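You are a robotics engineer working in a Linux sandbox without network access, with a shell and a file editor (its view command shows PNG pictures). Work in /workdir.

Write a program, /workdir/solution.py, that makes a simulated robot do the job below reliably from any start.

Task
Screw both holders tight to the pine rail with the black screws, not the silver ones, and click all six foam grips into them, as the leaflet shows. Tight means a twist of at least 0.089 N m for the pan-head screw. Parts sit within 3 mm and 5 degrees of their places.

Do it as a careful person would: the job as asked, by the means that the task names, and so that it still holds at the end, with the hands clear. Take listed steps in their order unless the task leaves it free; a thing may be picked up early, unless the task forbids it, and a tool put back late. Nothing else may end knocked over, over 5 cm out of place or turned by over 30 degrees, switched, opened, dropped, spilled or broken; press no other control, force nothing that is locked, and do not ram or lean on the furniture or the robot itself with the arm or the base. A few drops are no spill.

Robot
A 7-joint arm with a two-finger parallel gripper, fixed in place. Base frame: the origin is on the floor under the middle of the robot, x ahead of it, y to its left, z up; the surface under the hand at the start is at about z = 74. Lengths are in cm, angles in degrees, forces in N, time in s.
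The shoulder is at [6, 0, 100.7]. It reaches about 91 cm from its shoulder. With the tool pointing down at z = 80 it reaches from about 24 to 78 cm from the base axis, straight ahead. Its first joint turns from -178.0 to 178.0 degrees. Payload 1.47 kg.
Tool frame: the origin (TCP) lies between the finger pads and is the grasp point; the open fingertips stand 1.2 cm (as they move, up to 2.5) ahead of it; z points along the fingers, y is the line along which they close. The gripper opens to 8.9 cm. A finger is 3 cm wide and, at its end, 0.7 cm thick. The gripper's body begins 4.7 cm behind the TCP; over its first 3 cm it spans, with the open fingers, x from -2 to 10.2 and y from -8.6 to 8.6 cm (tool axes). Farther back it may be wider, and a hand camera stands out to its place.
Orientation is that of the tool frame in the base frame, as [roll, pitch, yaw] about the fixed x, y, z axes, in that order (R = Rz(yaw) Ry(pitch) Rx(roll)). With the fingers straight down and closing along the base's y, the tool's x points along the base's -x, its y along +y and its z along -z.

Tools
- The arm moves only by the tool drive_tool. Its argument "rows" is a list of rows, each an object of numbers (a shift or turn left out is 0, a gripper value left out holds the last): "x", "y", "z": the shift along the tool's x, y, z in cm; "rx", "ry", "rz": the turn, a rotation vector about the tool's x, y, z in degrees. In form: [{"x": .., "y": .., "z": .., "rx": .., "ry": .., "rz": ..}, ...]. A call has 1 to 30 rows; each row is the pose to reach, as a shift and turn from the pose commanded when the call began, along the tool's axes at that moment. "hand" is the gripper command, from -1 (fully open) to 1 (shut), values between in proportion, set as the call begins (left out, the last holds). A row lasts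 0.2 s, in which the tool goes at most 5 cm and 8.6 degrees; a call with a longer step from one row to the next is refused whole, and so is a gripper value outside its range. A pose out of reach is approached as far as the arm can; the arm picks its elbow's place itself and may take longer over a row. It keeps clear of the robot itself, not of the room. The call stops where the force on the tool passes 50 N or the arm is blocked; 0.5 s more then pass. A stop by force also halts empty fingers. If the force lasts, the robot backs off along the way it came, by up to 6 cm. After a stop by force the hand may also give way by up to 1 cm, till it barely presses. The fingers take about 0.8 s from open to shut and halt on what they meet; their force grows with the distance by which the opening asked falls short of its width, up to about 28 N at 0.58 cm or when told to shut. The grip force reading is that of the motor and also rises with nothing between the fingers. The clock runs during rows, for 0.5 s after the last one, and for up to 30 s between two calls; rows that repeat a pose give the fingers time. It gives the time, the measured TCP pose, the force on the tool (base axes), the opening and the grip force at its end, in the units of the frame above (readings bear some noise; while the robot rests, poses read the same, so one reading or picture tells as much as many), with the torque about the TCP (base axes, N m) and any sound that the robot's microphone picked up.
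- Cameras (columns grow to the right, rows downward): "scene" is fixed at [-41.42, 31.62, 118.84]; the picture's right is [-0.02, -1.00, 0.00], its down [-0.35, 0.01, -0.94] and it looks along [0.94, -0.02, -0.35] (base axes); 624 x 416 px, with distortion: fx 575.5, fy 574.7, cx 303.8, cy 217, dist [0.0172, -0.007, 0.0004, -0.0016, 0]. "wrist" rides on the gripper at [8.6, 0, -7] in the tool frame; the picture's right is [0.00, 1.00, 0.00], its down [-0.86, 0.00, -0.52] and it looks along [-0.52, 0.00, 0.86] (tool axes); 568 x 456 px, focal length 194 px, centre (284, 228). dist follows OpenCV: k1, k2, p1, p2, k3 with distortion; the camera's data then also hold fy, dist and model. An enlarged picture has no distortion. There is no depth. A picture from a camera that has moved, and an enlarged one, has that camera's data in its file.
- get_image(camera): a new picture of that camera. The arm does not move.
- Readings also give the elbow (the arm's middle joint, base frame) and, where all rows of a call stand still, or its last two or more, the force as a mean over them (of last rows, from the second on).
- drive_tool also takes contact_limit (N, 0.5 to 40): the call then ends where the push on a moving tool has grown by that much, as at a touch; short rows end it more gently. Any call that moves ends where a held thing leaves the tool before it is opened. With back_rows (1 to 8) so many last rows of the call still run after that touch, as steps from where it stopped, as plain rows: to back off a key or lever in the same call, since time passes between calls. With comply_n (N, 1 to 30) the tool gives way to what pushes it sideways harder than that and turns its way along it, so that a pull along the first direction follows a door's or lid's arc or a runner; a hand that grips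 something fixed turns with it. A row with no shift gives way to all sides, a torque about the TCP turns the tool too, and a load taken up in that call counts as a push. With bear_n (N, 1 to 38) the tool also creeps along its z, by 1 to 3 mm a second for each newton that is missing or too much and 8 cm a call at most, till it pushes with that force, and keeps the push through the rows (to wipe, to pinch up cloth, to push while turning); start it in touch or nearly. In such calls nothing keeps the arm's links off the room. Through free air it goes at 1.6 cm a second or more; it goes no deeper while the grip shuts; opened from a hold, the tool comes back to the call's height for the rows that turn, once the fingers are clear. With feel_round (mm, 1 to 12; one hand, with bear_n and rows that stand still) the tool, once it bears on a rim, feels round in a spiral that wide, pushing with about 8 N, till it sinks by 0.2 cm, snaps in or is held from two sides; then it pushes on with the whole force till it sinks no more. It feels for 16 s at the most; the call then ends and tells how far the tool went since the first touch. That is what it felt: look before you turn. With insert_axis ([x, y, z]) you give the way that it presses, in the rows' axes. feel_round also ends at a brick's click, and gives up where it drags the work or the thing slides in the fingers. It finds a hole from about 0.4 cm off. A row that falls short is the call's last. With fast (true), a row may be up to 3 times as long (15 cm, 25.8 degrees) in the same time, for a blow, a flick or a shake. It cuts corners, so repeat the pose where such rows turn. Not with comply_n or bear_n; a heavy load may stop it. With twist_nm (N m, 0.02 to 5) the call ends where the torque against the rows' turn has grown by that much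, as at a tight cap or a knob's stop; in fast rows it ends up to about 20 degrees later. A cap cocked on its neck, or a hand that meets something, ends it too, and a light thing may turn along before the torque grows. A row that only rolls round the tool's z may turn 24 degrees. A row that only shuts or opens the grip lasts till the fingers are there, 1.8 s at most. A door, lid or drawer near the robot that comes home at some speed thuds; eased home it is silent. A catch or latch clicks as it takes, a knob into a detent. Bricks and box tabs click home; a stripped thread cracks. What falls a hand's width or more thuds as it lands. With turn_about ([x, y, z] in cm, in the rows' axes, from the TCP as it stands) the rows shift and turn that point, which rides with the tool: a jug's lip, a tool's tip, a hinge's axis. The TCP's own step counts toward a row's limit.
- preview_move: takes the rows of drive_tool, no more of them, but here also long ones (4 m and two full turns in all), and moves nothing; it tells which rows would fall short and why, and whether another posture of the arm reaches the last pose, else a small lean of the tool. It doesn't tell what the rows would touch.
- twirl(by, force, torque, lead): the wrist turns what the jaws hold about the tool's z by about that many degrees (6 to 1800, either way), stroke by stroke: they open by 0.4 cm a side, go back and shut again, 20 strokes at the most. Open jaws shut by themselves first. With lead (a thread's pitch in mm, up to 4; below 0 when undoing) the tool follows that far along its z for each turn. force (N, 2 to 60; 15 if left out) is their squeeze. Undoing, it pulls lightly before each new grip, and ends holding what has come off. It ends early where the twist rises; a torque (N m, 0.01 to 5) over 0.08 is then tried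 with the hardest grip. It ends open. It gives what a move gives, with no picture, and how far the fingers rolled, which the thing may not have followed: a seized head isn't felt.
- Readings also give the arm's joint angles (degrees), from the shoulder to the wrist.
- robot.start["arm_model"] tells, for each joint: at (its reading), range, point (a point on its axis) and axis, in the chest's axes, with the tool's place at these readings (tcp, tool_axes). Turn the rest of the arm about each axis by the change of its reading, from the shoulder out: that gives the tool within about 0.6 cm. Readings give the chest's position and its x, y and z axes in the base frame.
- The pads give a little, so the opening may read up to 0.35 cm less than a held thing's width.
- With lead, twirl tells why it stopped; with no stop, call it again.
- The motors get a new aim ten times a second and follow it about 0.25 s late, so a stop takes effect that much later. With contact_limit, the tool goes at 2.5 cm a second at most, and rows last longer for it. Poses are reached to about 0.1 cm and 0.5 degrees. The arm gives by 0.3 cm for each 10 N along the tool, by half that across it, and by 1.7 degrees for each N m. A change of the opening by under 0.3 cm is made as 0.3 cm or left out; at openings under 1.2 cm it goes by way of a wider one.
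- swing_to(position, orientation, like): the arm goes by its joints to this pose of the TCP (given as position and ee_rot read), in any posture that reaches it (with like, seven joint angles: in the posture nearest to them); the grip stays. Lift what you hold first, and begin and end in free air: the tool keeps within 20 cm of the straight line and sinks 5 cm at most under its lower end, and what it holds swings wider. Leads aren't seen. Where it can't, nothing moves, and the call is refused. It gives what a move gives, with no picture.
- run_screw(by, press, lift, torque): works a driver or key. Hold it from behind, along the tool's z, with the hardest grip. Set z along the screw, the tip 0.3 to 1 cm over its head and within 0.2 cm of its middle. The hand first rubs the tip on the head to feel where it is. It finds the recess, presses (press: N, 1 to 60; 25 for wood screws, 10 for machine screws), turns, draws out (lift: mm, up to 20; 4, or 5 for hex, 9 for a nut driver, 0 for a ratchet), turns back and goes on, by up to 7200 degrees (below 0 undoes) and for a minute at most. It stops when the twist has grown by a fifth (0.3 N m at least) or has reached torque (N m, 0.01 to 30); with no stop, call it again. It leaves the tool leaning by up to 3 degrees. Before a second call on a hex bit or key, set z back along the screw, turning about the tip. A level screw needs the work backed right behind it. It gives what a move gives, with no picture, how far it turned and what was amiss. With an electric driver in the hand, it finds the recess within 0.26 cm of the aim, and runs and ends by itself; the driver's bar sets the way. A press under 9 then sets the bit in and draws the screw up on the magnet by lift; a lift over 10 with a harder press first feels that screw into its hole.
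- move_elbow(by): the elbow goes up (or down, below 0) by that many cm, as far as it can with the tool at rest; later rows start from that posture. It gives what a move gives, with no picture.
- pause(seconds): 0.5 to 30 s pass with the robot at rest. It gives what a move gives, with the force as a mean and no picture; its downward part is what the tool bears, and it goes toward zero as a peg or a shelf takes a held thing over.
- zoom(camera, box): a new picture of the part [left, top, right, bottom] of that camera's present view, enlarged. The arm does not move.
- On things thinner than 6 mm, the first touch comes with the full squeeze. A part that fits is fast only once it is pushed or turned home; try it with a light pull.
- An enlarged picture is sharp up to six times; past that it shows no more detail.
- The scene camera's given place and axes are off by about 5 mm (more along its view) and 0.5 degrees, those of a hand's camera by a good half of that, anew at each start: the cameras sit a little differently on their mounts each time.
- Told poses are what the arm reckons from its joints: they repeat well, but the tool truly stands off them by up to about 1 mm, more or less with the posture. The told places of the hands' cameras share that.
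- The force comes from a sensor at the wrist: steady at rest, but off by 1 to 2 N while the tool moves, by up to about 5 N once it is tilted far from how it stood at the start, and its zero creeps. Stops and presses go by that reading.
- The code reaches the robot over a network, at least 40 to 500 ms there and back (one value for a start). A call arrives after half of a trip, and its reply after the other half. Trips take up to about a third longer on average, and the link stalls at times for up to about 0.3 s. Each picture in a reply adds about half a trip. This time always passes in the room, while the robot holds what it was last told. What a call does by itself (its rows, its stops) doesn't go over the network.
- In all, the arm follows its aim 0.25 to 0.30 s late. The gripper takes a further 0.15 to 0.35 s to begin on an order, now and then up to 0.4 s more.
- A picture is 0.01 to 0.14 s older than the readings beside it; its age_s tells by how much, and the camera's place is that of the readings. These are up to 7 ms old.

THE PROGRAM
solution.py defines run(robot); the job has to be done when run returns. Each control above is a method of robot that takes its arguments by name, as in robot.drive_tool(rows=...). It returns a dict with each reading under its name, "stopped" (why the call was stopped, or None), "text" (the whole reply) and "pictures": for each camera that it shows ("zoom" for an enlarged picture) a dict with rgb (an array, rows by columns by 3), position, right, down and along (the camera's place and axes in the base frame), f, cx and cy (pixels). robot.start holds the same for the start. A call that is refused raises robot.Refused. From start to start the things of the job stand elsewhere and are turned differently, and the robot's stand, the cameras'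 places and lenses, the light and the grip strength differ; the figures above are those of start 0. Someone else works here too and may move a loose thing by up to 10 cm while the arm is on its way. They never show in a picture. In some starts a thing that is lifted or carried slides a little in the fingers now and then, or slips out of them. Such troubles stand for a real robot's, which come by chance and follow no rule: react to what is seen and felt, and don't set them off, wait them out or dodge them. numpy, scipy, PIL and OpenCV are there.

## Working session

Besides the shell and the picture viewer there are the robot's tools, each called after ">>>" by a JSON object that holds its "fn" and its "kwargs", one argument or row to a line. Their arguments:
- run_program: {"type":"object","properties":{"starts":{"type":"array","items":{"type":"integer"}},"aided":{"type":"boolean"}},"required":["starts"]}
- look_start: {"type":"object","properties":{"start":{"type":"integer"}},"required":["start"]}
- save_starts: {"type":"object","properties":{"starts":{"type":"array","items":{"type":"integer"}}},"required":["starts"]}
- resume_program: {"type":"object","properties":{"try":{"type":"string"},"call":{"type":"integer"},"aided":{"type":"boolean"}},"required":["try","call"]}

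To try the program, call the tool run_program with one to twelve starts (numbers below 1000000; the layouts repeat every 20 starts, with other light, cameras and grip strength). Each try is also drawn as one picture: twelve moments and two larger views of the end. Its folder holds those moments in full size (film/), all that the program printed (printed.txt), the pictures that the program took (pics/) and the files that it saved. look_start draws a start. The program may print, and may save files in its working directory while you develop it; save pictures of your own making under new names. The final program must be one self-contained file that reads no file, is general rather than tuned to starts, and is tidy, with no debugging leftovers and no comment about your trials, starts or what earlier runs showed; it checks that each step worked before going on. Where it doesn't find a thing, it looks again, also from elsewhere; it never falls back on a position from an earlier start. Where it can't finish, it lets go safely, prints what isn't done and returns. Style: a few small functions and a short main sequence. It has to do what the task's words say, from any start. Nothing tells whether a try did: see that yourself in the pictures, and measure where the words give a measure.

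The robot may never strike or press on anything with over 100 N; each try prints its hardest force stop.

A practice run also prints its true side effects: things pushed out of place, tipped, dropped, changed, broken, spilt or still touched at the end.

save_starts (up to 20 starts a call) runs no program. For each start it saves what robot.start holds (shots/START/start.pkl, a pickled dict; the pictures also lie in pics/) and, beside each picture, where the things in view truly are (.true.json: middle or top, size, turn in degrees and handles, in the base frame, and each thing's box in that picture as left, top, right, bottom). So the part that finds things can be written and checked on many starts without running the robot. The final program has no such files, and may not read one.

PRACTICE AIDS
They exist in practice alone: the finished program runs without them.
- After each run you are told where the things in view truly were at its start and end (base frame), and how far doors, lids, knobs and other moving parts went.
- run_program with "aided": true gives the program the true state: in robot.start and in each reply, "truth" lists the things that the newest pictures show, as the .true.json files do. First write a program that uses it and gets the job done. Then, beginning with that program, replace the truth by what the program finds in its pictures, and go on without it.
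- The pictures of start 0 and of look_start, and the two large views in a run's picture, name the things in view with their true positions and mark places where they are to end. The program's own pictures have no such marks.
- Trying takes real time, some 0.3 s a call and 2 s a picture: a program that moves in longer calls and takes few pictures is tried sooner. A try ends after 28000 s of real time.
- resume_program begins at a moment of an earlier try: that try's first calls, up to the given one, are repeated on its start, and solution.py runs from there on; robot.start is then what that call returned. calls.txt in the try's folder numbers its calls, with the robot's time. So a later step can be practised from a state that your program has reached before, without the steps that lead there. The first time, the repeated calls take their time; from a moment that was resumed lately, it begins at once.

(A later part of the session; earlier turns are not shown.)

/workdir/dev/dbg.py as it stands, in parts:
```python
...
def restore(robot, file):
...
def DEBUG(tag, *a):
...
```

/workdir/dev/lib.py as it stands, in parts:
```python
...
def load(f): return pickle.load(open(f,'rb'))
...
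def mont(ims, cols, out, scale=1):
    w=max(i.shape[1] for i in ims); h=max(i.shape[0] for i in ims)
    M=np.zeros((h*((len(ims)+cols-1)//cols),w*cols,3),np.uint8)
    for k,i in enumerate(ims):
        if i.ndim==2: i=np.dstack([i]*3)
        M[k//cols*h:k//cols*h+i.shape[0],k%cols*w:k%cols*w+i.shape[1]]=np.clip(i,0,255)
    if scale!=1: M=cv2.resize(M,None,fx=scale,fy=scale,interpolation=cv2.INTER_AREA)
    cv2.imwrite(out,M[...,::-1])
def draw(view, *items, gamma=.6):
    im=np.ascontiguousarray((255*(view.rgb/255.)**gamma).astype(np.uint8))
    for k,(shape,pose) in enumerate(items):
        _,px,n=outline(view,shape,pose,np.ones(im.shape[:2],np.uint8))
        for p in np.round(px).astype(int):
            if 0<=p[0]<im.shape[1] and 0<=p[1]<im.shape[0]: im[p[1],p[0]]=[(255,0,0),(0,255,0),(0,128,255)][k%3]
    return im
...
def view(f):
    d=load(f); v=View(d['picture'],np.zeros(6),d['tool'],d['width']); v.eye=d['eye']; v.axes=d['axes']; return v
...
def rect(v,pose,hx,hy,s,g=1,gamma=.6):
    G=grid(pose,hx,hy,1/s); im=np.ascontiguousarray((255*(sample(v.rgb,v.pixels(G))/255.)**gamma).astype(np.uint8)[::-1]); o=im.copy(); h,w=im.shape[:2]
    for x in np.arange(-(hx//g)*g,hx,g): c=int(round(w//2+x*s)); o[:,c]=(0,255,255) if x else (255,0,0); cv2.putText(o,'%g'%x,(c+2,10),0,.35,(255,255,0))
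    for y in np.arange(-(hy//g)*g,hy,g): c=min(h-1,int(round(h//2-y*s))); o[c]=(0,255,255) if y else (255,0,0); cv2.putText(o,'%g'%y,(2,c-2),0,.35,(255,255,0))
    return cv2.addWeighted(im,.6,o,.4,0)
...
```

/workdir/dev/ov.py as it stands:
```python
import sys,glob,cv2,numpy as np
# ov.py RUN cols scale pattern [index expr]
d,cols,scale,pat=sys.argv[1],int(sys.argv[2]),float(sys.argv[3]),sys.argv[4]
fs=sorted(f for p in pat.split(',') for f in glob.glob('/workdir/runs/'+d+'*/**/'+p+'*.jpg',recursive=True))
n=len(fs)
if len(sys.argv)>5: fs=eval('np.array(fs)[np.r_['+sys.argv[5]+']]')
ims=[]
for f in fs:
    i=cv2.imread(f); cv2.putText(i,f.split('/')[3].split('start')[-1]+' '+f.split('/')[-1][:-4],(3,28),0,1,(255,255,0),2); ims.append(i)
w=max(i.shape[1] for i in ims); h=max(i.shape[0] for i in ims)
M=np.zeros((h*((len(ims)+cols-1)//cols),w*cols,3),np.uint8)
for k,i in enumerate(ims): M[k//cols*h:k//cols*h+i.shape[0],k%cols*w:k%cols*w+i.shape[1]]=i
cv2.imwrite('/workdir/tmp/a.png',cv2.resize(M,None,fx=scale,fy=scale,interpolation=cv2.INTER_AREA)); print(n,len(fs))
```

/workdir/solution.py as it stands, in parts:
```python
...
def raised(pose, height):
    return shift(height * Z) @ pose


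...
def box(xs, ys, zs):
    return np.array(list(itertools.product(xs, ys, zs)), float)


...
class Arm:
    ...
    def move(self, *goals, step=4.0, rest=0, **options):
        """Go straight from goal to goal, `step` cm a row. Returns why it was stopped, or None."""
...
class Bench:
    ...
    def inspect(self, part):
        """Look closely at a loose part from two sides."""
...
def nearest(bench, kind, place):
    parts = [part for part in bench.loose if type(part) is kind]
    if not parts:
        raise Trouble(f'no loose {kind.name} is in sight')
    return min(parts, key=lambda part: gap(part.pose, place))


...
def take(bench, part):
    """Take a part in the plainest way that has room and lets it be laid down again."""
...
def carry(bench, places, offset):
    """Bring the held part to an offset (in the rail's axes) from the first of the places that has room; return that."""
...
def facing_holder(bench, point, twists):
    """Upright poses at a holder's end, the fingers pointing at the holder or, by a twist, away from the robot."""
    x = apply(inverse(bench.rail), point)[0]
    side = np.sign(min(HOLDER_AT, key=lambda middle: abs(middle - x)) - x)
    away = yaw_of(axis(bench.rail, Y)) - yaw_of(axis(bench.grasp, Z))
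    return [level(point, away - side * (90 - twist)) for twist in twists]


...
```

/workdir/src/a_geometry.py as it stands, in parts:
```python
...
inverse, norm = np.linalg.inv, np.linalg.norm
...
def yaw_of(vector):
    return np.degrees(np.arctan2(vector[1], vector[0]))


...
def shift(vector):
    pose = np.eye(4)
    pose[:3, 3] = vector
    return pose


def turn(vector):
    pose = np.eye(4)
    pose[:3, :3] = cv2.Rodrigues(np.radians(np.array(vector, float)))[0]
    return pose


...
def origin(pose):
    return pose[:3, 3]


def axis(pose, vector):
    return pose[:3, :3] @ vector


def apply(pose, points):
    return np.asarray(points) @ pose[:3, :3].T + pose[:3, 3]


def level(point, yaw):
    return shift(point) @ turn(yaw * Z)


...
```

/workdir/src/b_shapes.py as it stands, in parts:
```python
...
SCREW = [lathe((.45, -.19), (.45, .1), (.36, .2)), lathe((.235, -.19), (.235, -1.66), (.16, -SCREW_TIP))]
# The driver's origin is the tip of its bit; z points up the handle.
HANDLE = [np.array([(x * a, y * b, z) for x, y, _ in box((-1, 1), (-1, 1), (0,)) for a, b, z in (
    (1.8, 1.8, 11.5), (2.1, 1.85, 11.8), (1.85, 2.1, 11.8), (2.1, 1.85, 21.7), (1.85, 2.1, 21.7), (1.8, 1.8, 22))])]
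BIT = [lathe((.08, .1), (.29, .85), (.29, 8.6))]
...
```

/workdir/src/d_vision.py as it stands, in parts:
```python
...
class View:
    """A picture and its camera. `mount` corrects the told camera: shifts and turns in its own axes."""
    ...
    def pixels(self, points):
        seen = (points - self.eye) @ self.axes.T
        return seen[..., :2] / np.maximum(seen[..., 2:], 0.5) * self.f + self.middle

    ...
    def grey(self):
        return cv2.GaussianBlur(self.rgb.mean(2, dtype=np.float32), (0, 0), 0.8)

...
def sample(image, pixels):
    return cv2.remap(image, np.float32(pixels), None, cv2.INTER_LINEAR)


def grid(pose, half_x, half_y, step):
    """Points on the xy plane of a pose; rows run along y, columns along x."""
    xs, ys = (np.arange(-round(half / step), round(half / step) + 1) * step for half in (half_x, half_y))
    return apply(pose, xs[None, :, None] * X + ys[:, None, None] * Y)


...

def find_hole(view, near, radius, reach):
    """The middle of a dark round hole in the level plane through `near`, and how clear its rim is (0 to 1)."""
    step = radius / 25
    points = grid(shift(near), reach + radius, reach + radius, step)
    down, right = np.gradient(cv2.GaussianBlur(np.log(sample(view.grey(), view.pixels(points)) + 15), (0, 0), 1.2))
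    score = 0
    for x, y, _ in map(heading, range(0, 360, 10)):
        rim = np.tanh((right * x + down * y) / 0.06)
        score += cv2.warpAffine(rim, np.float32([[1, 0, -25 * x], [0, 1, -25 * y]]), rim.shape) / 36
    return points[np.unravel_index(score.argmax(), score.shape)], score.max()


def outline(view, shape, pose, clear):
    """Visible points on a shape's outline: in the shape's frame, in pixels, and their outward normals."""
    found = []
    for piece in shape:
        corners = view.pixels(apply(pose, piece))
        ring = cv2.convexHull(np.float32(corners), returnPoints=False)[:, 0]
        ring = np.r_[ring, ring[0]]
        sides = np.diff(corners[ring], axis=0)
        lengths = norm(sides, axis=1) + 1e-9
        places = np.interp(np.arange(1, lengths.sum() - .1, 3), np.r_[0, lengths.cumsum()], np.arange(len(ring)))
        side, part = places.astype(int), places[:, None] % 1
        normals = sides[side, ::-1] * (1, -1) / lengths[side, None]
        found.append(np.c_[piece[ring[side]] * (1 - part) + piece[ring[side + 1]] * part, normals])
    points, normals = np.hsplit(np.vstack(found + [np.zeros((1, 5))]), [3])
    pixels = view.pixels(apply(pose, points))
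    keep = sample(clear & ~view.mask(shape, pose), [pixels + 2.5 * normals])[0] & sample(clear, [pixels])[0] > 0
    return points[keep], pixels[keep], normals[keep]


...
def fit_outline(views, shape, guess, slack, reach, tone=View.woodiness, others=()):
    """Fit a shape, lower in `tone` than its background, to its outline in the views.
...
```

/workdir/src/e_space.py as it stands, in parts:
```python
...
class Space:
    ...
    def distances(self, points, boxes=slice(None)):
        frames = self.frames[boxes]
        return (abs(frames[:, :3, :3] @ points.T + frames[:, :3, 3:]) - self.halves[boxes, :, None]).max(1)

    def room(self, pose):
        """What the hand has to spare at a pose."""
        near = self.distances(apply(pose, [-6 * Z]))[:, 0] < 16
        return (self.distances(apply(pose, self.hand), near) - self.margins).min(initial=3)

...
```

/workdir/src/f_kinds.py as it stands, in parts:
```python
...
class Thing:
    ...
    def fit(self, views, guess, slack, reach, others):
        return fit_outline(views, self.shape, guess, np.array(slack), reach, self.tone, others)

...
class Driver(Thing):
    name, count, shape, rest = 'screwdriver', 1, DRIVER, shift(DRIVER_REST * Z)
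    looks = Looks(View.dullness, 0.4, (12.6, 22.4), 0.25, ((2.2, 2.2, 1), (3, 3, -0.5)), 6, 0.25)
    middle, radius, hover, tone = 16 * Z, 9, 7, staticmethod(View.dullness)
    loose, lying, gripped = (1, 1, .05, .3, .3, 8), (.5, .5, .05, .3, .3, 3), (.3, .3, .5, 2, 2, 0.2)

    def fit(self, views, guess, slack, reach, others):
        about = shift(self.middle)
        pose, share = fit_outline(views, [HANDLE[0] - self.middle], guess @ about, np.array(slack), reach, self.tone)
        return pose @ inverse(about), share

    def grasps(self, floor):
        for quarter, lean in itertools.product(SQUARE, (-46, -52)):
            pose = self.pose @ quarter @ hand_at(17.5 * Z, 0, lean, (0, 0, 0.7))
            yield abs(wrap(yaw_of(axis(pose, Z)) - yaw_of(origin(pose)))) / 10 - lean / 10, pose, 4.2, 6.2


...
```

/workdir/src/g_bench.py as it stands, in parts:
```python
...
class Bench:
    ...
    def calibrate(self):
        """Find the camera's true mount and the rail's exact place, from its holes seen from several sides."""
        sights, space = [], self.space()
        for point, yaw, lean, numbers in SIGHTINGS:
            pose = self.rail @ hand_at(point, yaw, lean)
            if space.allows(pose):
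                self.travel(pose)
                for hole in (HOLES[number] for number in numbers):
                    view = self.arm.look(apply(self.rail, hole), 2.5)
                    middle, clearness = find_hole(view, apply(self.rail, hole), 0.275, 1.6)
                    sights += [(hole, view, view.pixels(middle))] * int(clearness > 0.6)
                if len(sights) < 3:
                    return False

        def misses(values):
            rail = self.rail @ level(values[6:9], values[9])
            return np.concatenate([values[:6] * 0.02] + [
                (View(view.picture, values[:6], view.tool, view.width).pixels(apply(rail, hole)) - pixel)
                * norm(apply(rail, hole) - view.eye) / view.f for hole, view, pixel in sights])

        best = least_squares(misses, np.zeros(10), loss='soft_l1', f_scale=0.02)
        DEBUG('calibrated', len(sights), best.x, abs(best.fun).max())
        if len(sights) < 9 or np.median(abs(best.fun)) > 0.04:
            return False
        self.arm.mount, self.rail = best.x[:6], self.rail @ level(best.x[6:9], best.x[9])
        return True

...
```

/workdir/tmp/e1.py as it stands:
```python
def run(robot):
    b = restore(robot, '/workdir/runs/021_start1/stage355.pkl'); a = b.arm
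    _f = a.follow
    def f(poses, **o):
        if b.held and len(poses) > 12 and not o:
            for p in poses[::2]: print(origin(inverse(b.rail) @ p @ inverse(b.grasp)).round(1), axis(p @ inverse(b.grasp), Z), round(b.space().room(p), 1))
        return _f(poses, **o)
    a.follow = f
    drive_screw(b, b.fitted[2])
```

>>> {"fn": "resume_program", "kwargs": {
  "try": "021_start1",
  "call": 355,
  "aided": true
}}

```text
start 1: the program crashed; ended at 599 s after 22 calls; force stops 0; side effects: none; picture: runs/022_start1/film.png
truly, at the start (base frame, cm): three-slot holder middle [26.2, 31.8, 77.0], turned -53.0 degrees; three-slot holder middle [39.4, 31.9, 77.0], turned 129.0 degrees; foam grip middle [11.0, 62.4, 75.3], turned 130.0 degrees; foam grip middle [31.0, 66.1, 75.3], turned 146.0 degrees; foam grip middle [51.7, 49.0, 75.3], turned 110.0 degrees; foam grip middle [37.4, 60.7, 75.3], turned -138.0 degrees; foam grip middle [25.5, 71.4, 75.3], turned -171.0 degrees; foam grip middle [23.8, 61.9, 75.3], turned 165.0 degrees; pan-head screw middle [54.4, 7.6, 74.4], turned -102.0 degrees; boxed screw middle [14.3, 46.5, 74.7], turned 85.0 degrees; boxed screw middle [11.4, 49.1, 74.7], turned -102.0 degrees; boxed screw middle [16.2, 48.4, 74.7], turned -147.0 degrees; screw carton middle [13.6, 48.6, 74.8], turned -41.0 degrees; boxed screw middle [13.1, 50.8, 74.7], turned -88.0 degrees
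truly, at the end (base frame, cm): three-slot holder middle [60.5, 27.0, 80.5], turned -45.0 degrees; three-slot holder middle [44.4, 43.4, 80.6], turned 135.0 degrees; foam grip middle [11.0, 62.4, 75.3], turned 130.0 degrees; foam grip middle [31.0, 66.1, 75.3], turned 146.0 degrees; foam grip middle [51.7, 49.0, 75.3], turned 110.0 degrees; foam grip middle [37.5, 61.8, 75.3], turned -101.0 degrees; foam grip middle [25.5, 71.4, 75.3], turned -171.0 degrees; foam grip middle [23.8, 62.7, 75.3], turned -178.0 degrees; pan-head screw middle [54.0, 33.6, 78.5], turned -179.0 degrees; pan-head screw middle [37.7, 49.8, 78.5], turned 123.0 degrees; way bar (green end pushed in: it drives in; red: o middle [32.9, 60.1, 76.7], slid to -0.5 (shut -0.5, open 0.5); electric cross screwdriver shaft middle [38.2, 60.5, 77.0], turned to 0.0 degrees (shut 0.0, open 360.0); electric cross screwdriver middle [28.0, 58.8, 76.5], turned 169.0 degrees; boxed screw middle [16.2, 48.4, 74.7], turned -147.0 degrees; rack top rail middle [52.4, 35.1, 75.9], turned -45.0 degrees; boxed screw middle [14.3, 46.5, 74.7], turned 85.0 degrees
truly, parts that move: way bar (green end pushed in: it drives in; red: o slides from -5 (shut) to 5 (open) mm: 5 at the start, -5 to 5 on the way, -5 at the end; electric cross screwdriver shaft turns from 0 (shut) to 360 (open) degrees: 0 at the start, 0 to 0 on the way, 0 at the end
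  fit 9 screwd 2 0.54 [-0.15  0.17 -0.08] [ 0. -0.  2.] err [ 0.02 -0.06 -0.07] tilt 0
  fit 14 screwd 1 0.8 [-0.12  0.4  -0.04] [-0.  0.  1.] err [ 0.35  0.2  -0.11] tilt 0
[27.8 11.8  8.3] [-0.01  0.    1.  ] 3.0
[22.3 10.   8.1] [-0.01  0.01  1.  ] 3.0
[16.8  8.3  7.9] [-0.02  0.02  1.  ] 3.0
[11.2  6.6  7.7] [-0.02  0.02  1.  ] 3.0
[5.5 4.8 7.5] [-0.02  0.02  1.  ] 3.0
[-0.2  3.1  7.3] [-0.03  0.02  1.  ] 3.0
[-6.   1.4  7.1] [-0.02  0.01  1.  ] 3.0
[-11.9  -0.3   6.9] [-0.02  0.01  1.  ] 3.0
[-17.8  -2.2   6.7] [-0.01  0.    1.  ] 3.0
[-20.8  -3.1   6.6] [-0.  0.  1.] 3.0
    20 heard: thud, click
    20 STOPPED stopped in row 19: the held thing left the tool; the commanded pose is now the measured one
Traceback (most recent call last):
  File "solution.py", line 1167, in run
    drive_screw(b, b.fitted[2])
    ~~~~~~~~~~~^^^^^^^^^^^^^^^^
  File "solution.py", line 975, in drive_screw
    place = carry(bench, facing_holder(bench, origin(screw.pose), (70, 80, 60, 90, 50)), (0, -3.1, 1.3))
  File "solution.py", line 843, in carry
    goal = bench.travel(*goals)
  File "solution.py", line 659, in travel
    raise Trouble(stopped)
<run_path>.Trouble: stopped in row 19: the held thing left the tool; the commanded pose is now the measured one
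```

```bash
cd /workdir && python - <<'E'
s=open('src/e_space.py').read()
s=s.replace("""        near = self.distances(apply(pose, [-6 * Z]))[:, 0] < 16
""","""        near = self.distances(apply(pose, [-4 * Z]))[:, 0] < norm(self.hand + 4 * Z, axis=1).max() + 3
""")
open('src/e_space.py','w').write(s)
E
cat > tmp/t.py <<'E'
exec(open('/workdir/dev/lib.py').read())
d='/workdir/runs/021_start1/'
vs=[view(d+n+'.pkl') for n in ('fit0364_0','fit0364_1','fit0369_0')]
_,g,p,st=load(d+'pose0364.pkl')
print(origin(p),yaw_of(axis(p,X)))
D=level([82.7,22.55,74.6],-12)
ims=[]
for v in vs:
    e=apply(inverse(D),v.eye); print(e)
    k=int(round(yaw_of(e)/90))%4
    F=D@turn(90*k*Z)@shift((2.1,0,15))@turn(90*Y)@turn(90*Z)
    ims.append(rect(v,F,4,9,45))
ims.append(rect(vs[0],D@shift(22*Z),4,4,45))
mont(ims,4,'tmp/a.png')
E
python tmp/t.py
```

```text
[82.77 22.42 74.53] -102.70892533727267
[-9.21  6.21 41.11]
[  0.2  -11.41  41.05]
[-11.16  -0.04  23.42]
```

View /workdir/tmp/a.png

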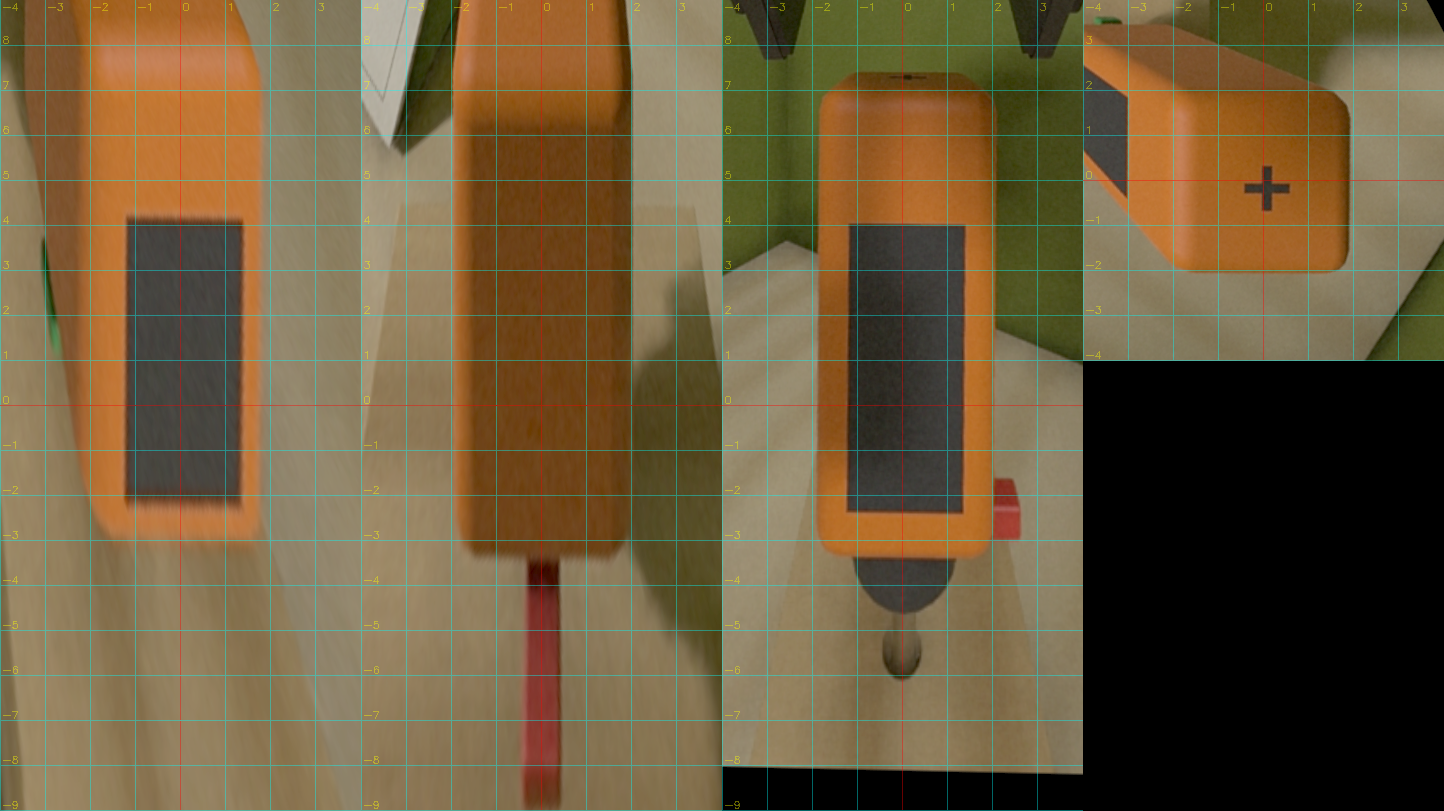

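```bash
cd /workdir && python - <<'E'
s=open('src/b_shapes.py').read()
a=s.index('HANDLE = '); b=s.index('BIT = ')
s=s[:a]+"""HANDLE = [np.array([16.5 * Z + corner * ((1.5, 1.5, 5) + 0.5 * way / norm(way))
                    for corner in box(*[(-1, 1)] * 3) for way in box(*[(0, 1)] * 3)[1:]])]
"""+s[b:]
open('src/b_shapes.py','w').write(s)
E
sed -i 's/pose, 4.2, 6.2/pose, 4.1, 6.2/' src/f_kinds.py
cat > tmp/t.py <<'E'
exec(open('/workdir/dev/lib.py').read())
d='/workdir/runs/021_start1/'
vs=[view(d+n+'.pkl') for n in ('fit0364_0','fit0364_1','fit0369_0')]
_,g,p,st=load(d+'pose0364.pkl')
D=Driver(g)
for v in (vs[:2],vs[2:],vs):
    p,q=D.fit(v,g,D.loose,1,[]); print(origin(p),apply(p,15.3*Z),yaw_of(axis(p,X)),q)
E
python tmp/t.py; sed -i 's/if b.held and len(poses) > 12 and not o/if 0/' tmp/e1.py; cat src/*.py dev/dbg.py tmp/e1.py > solution.py
```

```text
[82.6  22.56 74.74] [82.68 22.47 90.04] -102.09752845199388 0.5873015873015873
[82.31 22.61 74.59] [82.28 22.55 89.89] -101.80598444236584 0.779467680608365
[82.61 22.57 74.7 ] [82.7  22.49 90.  ] -102.31377745184008 0.4540229885057471
```

>>> {"fn": "resume_program", "kwargs": {
  "try": "021_start1",
  "call": 355,
  "aided": true
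}}

```text
start 1: the program ran to its end; ended at 644 s after 41 calls; force stops 0; side effects: hr tools power is still touched; picture: runs/023_start1/film.png
truly, at the start (base frame, cm): three-slot holder middle [26.2, 31.8, 77.0], turned -53.0 degrees; three-slot holder middle [39.4, 31.9, 77.0], turned 129.0 degrees; foam grip middle [11.0, 62.4, 75.3], turned 130.0 degrees; foam grip middle [31.0, 66.1, 75.3], turned 146.0 degrees; foam grip middle [51.7, 49.0, 75.3], turned 110.0 degrees; foam grip middle [37.4, 60.7, 75.3], turned -138.0 degrees; foam grip middle [25.5, 71.4, 75.3], turned -171.0 degrees; foam grip middle [23.8, 61.9, 75.3], turned 165.0 degrees; pan-head screw middle [54.4, 7.6, 74.4], turned -102.0 degrees; boxed screw middle [14.3, 46.5, 74.7], turned 85.0 degrees; boxed screw middle [11.4, 49.1, 74.7], turned -102.0 degrees; boxed screw middle [16.2, 48.4, 74.7], turned -147.0 degrees; screw carton middle [13.6, 48.6, 74.8], turned -41.0 degrees; boxed screw middle [13.1, 50.8, 74.7], turned -88.0 degrees
truly, at the end (base frame, cm): three-slot holder middle [60.5, 27.0, 80.5], turned -45.0 degrees; three-slot holder middle [44.3, 43.2, 80.5], turned 135.0 degrees; foam grip middle [11.0, 62.4, 75.3], turned 130.0 degrees; foam grip middle [31.0, 66.1, 75.3], turned 146.0 degrees; foam grip middle [51.7, 49.0, 75.3], turned 110.0 degrees; foam grip middle [37.4, 60.7, 75.3], turned -138.0 degrees; foam grip middle [25.5, 71.4, 75.3], turned -171.0 degrees; foam grip middle [23.8, 61.9, 75.3], turned 165.0 degrees; pan-head screw middle [54.0, 33.6, 78.5], turned -179.0 degrees; pan-head screw middle [37.7, 49.8, 78.5], turned 125.0 degrees; electric cross screwdriver middle [38.1, 50.3, 93.5], turned 26.0 degrees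; way bar (green end pushed in: it drives in; red: o middle [38.3, 49.9, 88.4], slid to 0.5 (shut -0.5, open 0.5); electric cross screwdriver shaft middle [38.0, 50.5, 83.1], turned to -19745.9 degrees (shut 0.0, open 360.0); rack top rail middle [52.4, 35.1, 75.9], turned -45.0 degrees; boxed screw middle [16.2, 48.4, 74.7], turned -147.0 degrees; boxed screw middle [14.3, 46.5, 74.7], turned 85.0 degrees
truly, parts that move: way bar (green end pushed in: it drives in; red: o slides from -5 (shut) to 5 (open) mm: 5 at the start, 5 to 5 on the way, 5 at the end; electric cross screwdriver shaft turns from 0 (shut) to 360 (open) degrees: 0 at the start, -19745.9 to 0 on the way, -19745.9 at the end
  fit 9 screwd 2 0.54 [-0.24 -0.02  0.13] [-0.  0.  3.] err [-0.01 -0.05  0.13] tilt 0
  fit 14 screwd 1 0.77 [-0.02 -0.36 -0.1 ] [0. 0. 0.] err [-0.33 -0.26  0.04] tilt 0
STAGE call 22 time 600.7 cpu 1
  touch -0.28
  press [ 0.04  0.17 -0.69] [ 2.74  1.27 -3.22] [-0.05 -0.2  -0.05] False
  press [-0.13  0.11 -0.96] [ 2.28  1.89 -3.23] [ 0.18 -0.09  0.  ] False
  press [ 0.01  0.12 -1.28] [ 2.37  1.82 -3.09] [ 0.04 -0.15 -0.06] False
  press [-0.13  0.11 -1.27] [1.9  0.82 3.66] [-0.06 -0.09 -0.03] False
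  press [-0.12  0.12 -1.28] [1.59 0.55 6.61] [-0.15 -0.07 -0.06] False
  press [-0.21  0.22 -1.25] [ 1.08  0.16 10.59] [-0.13 -0.07 -0.04] False
  press [-0.09  0.32 -1.25] [ 0.74 -0.79 15.84] [-0.32 -0.17 -0.11] False
  press [-0.2   0.28 -1.29] [ 0.13 -1.49 20.07] [-0.53 -0.09 -0.11] False
  press [-0.27  0.42 -1.3 ] [-0.13 -1.68 24.12] [-0.48 -0.11 -0.11] False
  press [-0.37  0.5  -1.33] [-0.17 -1.58 26.61] [-0.43 -0.12 -0.1 ] False
  press [-0.53  0.75 -1.35] [ 0.39 -0.63 29.3 ] [-0.24 -0.22 -0.08] False
  press [-0.61  1.   -1.4 ] [ 1.27 -0.25 32.18] [-0.01 -0.46 -0.07] False
```

```bash
cd /workdir && python dev/ov.py 023 3 0.9 fit,tip
```

```text
5 5
```

View /workdir/tmp/a.png

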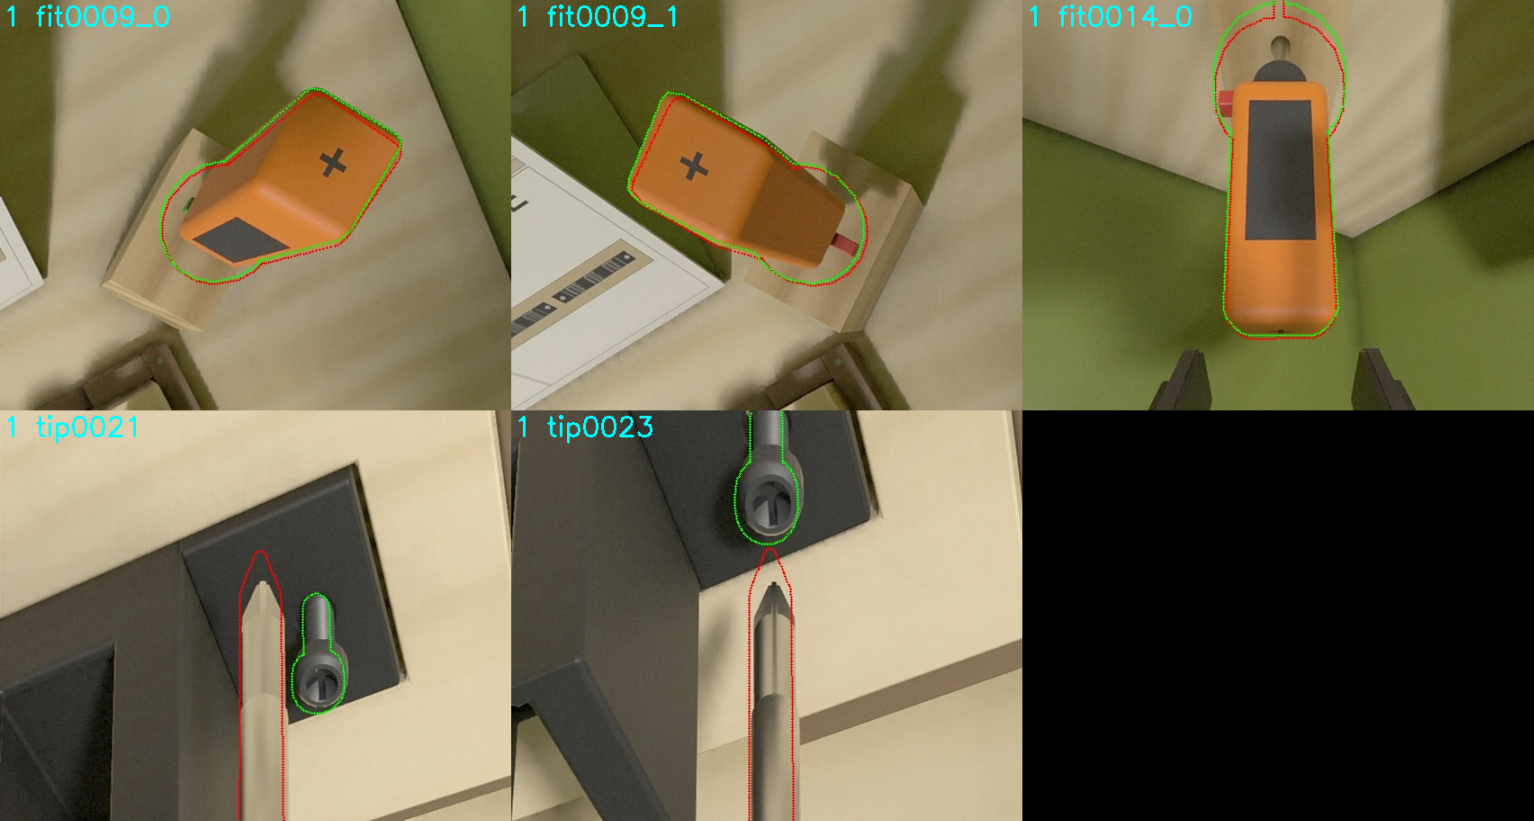

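```bash
cd /workdir && sed -i 's/corner \* ((1.5, 1.5, 5)/corner * ((1.55, 1.55, 5)/' src/b_shapes.py && sed -i 's/(1, 1, .05, .3, .3, 8), (.5, .5, .05, .3, .3, 3)/(1, 1, .01, .3, .3, 8), (.01, .01, 0, 0, 0, 0)/' src/f_kinds.py && cat > tmp/e1.py <<'E'
def run(robot):
    b = restore(robot, '/workdir/runs/021_start1/stage355.pkl'); a = b.arm
    driver = nearest(b, Driver, b.stand); b.inspect(driver); b.stand = driver.pose; take(b, driver)
    place = carry(b, facing_holder(b, origin(b.fitted[2].pose), (70, 80, 60, 90, 50)), (0, 0, 3.5))
    DEBUG('stage', b)
    err = lambda: origin(inverse(place) @ a.pose @ inverse(b.grasp))
    out = []
    for h in np.arange(3.2, .7, -.3):
        a.move(raised(place @ b.grasp, h), step=.1, rest=2); out.append(err() - h * Z)
    print(np.array(out).T)
    a.move(raised(place @ b.grasp, 3.5)); out = []
    a.move(raised(place @ b.grasp, 3.2), step=.1); out = []
    for h in np.arange(2.9, .7, -.3):
        a.move(raised(a.pose, -.3), step=.1, rest=2); out.append(err() - h * Z)
    print(np.array(out).T)
    a.move(raised(place @ b.grasp, 3.5)); out = []
    for h in np.arange(3.2, .7, -.3):
        a.move(shift(axis(place, h * Z - err())) @ a.pose, step=.1, rest=2); out.append(err() - h * Z)
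    print(np.array(out).T)
    DEBUG('tip', b, place)
E
cat src/*.py dev/dbg.py tmp/e1.py > solution.py
```

```text
(no output)
```

>>> {"fn": "resume_program", "kwargs": {
  "try": "021_start1",
  "call": 355,
  "aided": true
}}

```text
start 1: the program ran to its end; ended at 652 s after 53 calls; force stops 0; side effects: hr tools power is still touched; picture: runs/024_start1/film.png
truly, at the start (base frame, cm): three-slot holder middle [26.2, 31.8, 77.0], turned -53.0 degrees; three-slot holder middle [39.4, 31.9, 77.0], turned 129.0 degrees; foam grip middle [11.0, 62.4, 75.3], turned 130.0 degrees; foam grip middle [31.0, 66.1, 75.3], turned 146.0 degrees; foam grip middle [51.7, 49.0, 75.3], turned 110.0 degrees; foam grip middle [37.4, 60.7, 75.3], turned -138.0 degrees; foam grip middle [25.5, 71.4, 75.3], turned -171.0 degrees; foam grip middle [23.8, 61.9, 75.3], turned 165.0 degrees; pan-head screw middle [54.4, 7.6, 74.4], turned -102.0 degrees; boxed screw middle [14.3, 46.5, 74.7], turned 85.0 degrees; boxed screw middle [11.4, 49.1, 74.7], turned -102.0 degrees; boxed screw middle [16.2, 48.4, 74.7], turned -147.0 degrees; screw carton middle [13.6, 48.6, 74.8], turned -41.0 degrees; boxed screw middle [13.1, 50.8, 74.7], turned -88.0 degrees
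truly, at the end (base frame, cm): three-slot holder middle [60.5, 27.0, 80.5], turned -45.0 degrees; three-slot holder middle [44.3, 43.2, 80.5], turned 135.0 degrees; foam grip middle [11.0, 62.4, 75.3], turned 130.0 degrees; foam grip middle [31.0, 66.1, 75.3], turned 146.0 degrees; foam grip middle [51.7, 49.0, 75.3], turned 110.0 degrees; foam grip middle [37.4, 60.7, 75.3], turned -138.0 degrees; foam grip middle [25.5, 71.4, 75.3], turned -171.0 degrees; foam grip middle [23.8, 61.9, 75.3], turned 165.0 degrees; pan-head screw middle [54.0, 33.6, 78.5], turned -179.0 degrees; pan-head screw middle [37.7, 49.9, 78.5], turned 123.0 degrees; electric cross screwdriver middle [37.8, 49.9, 95.3], turned 25.0 degrees; way bar (green end pushed in: it drives in; red: o middle [38.0, 49.5, 90.2], slid to 0.5 (shut -0.5, open 0.5); electric cross screwdriver shaft middle [37.8, 49.9, 84.9], turned to 0.0 degrees (shut 0.0, open 360.0); rack top rail middle [52.4, 35.1, 75.9], turned -45.0 degrees; boxed screw middle [16.2, 48.4, 74.7], turned -147.0 degrees; boxed screw middle [14.3, 46.5, 74.7], turned 85.0 degrees
truly, parts that move: way bar (green end pushed in: it drives in; red: o slides from -5 (shut) to 5 (open) mm: 5 at the start, 5 to 5 on the way, 5 at the end; electric cross screwdriver shaft turns from 0 (shut) to 360 (open) degrees: 0 at the start, 0 to 0 on the way, 0 at the end
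  fit 9 screwd 2 0.7 [-0.18  0.09  0.01] [0. 0. 3.] err [ 0.01 -0.06  0.02] tilt 0
  fit 14 screwd 1 0.65 [-0. -0.  0.] [-0. -0.  0.] err [ 0.01 -0.06  0.02] tilt 0
STAGE call 21 time 600.6 cpu 1
[[ 0.04  0.04  0.03  0.04  0.03 -0.11  0.11  0.04 -0.04]
 [ 0.04 -0.11 -0.03  0.05  0.05  0.07 -0.11  0.02  0.02]
 [-0.05  0.01  0.03 -0.01 -0.07  0.02 -0.   -0.07  0.14]]
[[-0.    0.01 -0.03 -0.04  0.01  0.    0.04 -0.03]
 [-0.06 -0.1  -0.12 -0.02 -0.09 -0.05 -0.1  -0.12]
 [-0.08 -0.03 -0.11 -0.07 -0.06 -0.05 -0.11 -0.09]]
[[-0.06  0.03 -0.04  0.06  0.01  0.02 -0.05 -0.03  0.06]
 [ 0.01 -0.03 -0.01 -0.01  0.03 -0.09  0.1   0.01 -0.02]
 [ 0.02  0.04 -0.02 -0.04  0.04 -0.04  0.06  0.01 -0.1 ]]
```

```bash
cd /workdir && python - <<'E'
s=open('src/d_vision.py').read()
a=s.index('def find_hole'); b=s.index('def outline')
s=s[:a]+'''def find_rings(view, near, reach, rings):
    """The middle of round, level edges about `near`, and how clear they are (0 to 1).

    Each ring is its radius, its height over `near`, and whether it is always darker inside.
    """
    step, score = 0.0125, 0
    points = grid(shift(near), reach + 0.5, reach + 0.5, step)
    for radius, height, dark in rings:
        plan = np.log(sample(view.grey(), view.pixels(points + height * Z)) + 15)
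        down, right = np.gradient(cv2.GaussianBlur(plan, (0, 0), 1.2))
        for x, y, _ in map(heading, range(0, 360, 10)):
            out, along = np.tanh((right * x + down * y) / 0.05), np.tanh((right * y - down * x) / 0.05)
            inward = np.float32([[1, 0, -radius * x / step], [0, 1, -radius * y / step]])
            score += cv2.warpAffine(out if dark else abs(out) - abs(along), inward, plan.shape) / 36 / len(rings)
    return points[np.unravel_index(score.argmax(), score.shape)], score.max()


'''+s[b:]
open('src/d_vision.py','w').write(s)
s=open('src/g_bench.py').read()
s=s.replace("find_hole(view, apply(self.rail, hole), 0.275, 1.6)","find_rings(view, apply(self.rail, hole), 1.5, PILOT_HOLE)")
open('src/g_bench.py','w').write(s)
s=open('src/b_shapes.py').read()
s=s.replace("# The driver's origin","PILOT_HOLE, SCREW_HEAD = [(.275, 0, True)], [(.27, .2, False), (.45, 0, False)]\n# The driver's origin")
open('src/b_shapes.py','w').write(s)
E
cat > tmp/t.py <<'E'
exec(open('/workdir/dev/lib.py').read())
st=load('/workdir/runs/021_start1/stage355.pkl'); S=st['fitted'][2][1]['pose']
G=load('/workdir/runs/024_start1/stage21.pkl')['d']['grasp']
ims=[];ims2=[]
for f in ['023_start1/tip0021','023_start1/tip0023','024_start1/tip0052']:
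    v=view('/workdir/runs/'+f+'.pkl')
    p,q=find_rings(v,origin(S),.4,SCREW_HEAD); print(p-origin(S),q,[round(find_rings(v,origin(S),.4,[(r,.2,False)])[1],2) for r in np.arange(.22,.48,.02)])
    ims.append(rect(v,shift(p+.2*Z),.8,.8,250,.25))
    D=v.tool@inverse(G)
    T,q=fit_outline([v],BIT,D,np.array([.3,.3,.1,.5,.5,0]),.5,View.grey); print(origin(inverse(D)@T),q)
    c=v.pixels(origin(D)).astype(int); ims2.append(cv2.resize(draw(v,(BIT,D),(BIT,T))[c[1]-30:c[1]+170,c[0]-100:c[0]+100],None,fx=2,fy=2,interpolation=cv2.INTER_CUBIC))
mont(ims+ims2,3,'tmp/a.png')
E
python tmp/t.py
```

```text
[-0.1   0.02  0.  ] 0.45209357919616017 [np.float64(0.4), np.float64(0.38), np.float64(0.41), np.float64(0.49), np.float64(0.55), np.float64(0.58), np.float64(0.56), np.float64(0.56), np.float64(0.57), np.float64(0.46), np.float64(0.49), np.float64(0.5), np.float64(0.53)]
[-0.02 -0.12 -0.08] 0.6483050847457628
[-0.08  0.05  0.  ] 0.49235371670965367 [np.float64(0.4), np.float64(0.39), np.float64(0.37), np.float64(0.54), np.float64(0.6), np.float64(0.66), np.float64(0.6), np.float64(0.65), np.float64(0.61), np.float64(0.46), np.float64(0.51), np.float64(0.56), np.float64(0.56)]
[-0.03  0.09  0.  ] 0.4253393665158371Traceback (most recent call last):
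  File "/workdir/tmp/t.py", line 6, in <module>
    v=view('/workdir/runs/'+f+'.pkl')
  File "<string>", line 25, in view
  File "<string>", line 4, in load
FileNotFoundError: [Errno 2] No such file or directory: '/workdir/runs/024_start1/tip0052.pkl'
```

View /workdir/tmp/a.png

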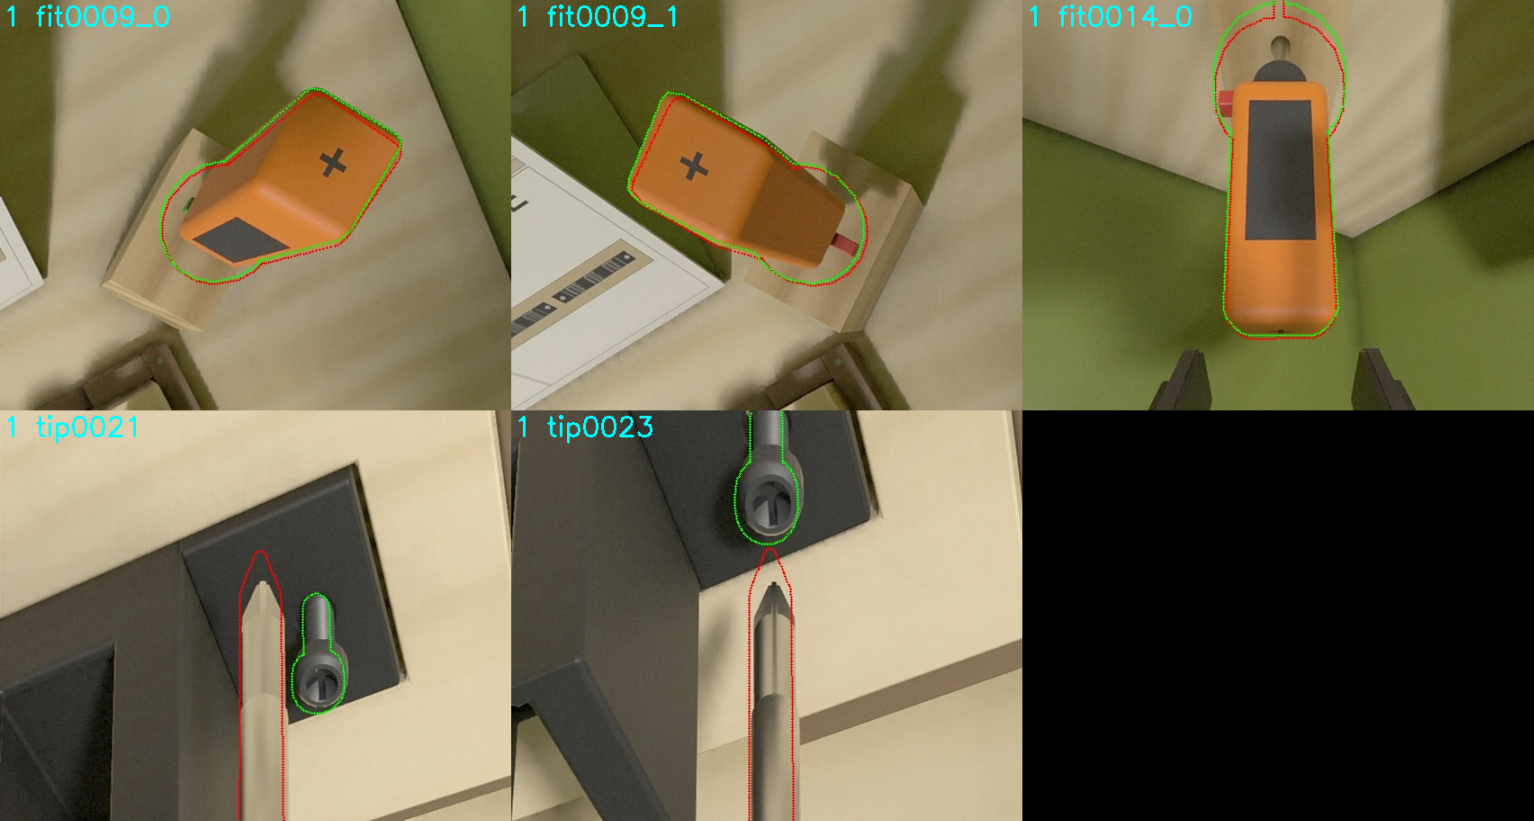

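```bash
cd /workdir && ls runs/024_start1 | grep tip; sed -i "s#'024_start1/tip0052'#glob.glob('runs/024_start1/tip*.pkl')[0][5:-4]#; s/,\[round(find_rings.*\])$/)/" tmp/t.py && python tmp/t.py
```

```text
tip0050.jpg
tip0050.pkl
[-0.1   0.02  0.  ] 0.45209357919616017
[-0.02 -0.12 -0.08] 0.6483050847457628
[-0.08  0.05  0.  ] 0.49235371670965367
[-0.03  0.09  0.  ] 0.4253393665158371
[-0.08  0.02  0.  ] 0.4746050457704197
[-0.1  -0.16  0.1 ] 0.49327354260089684
```

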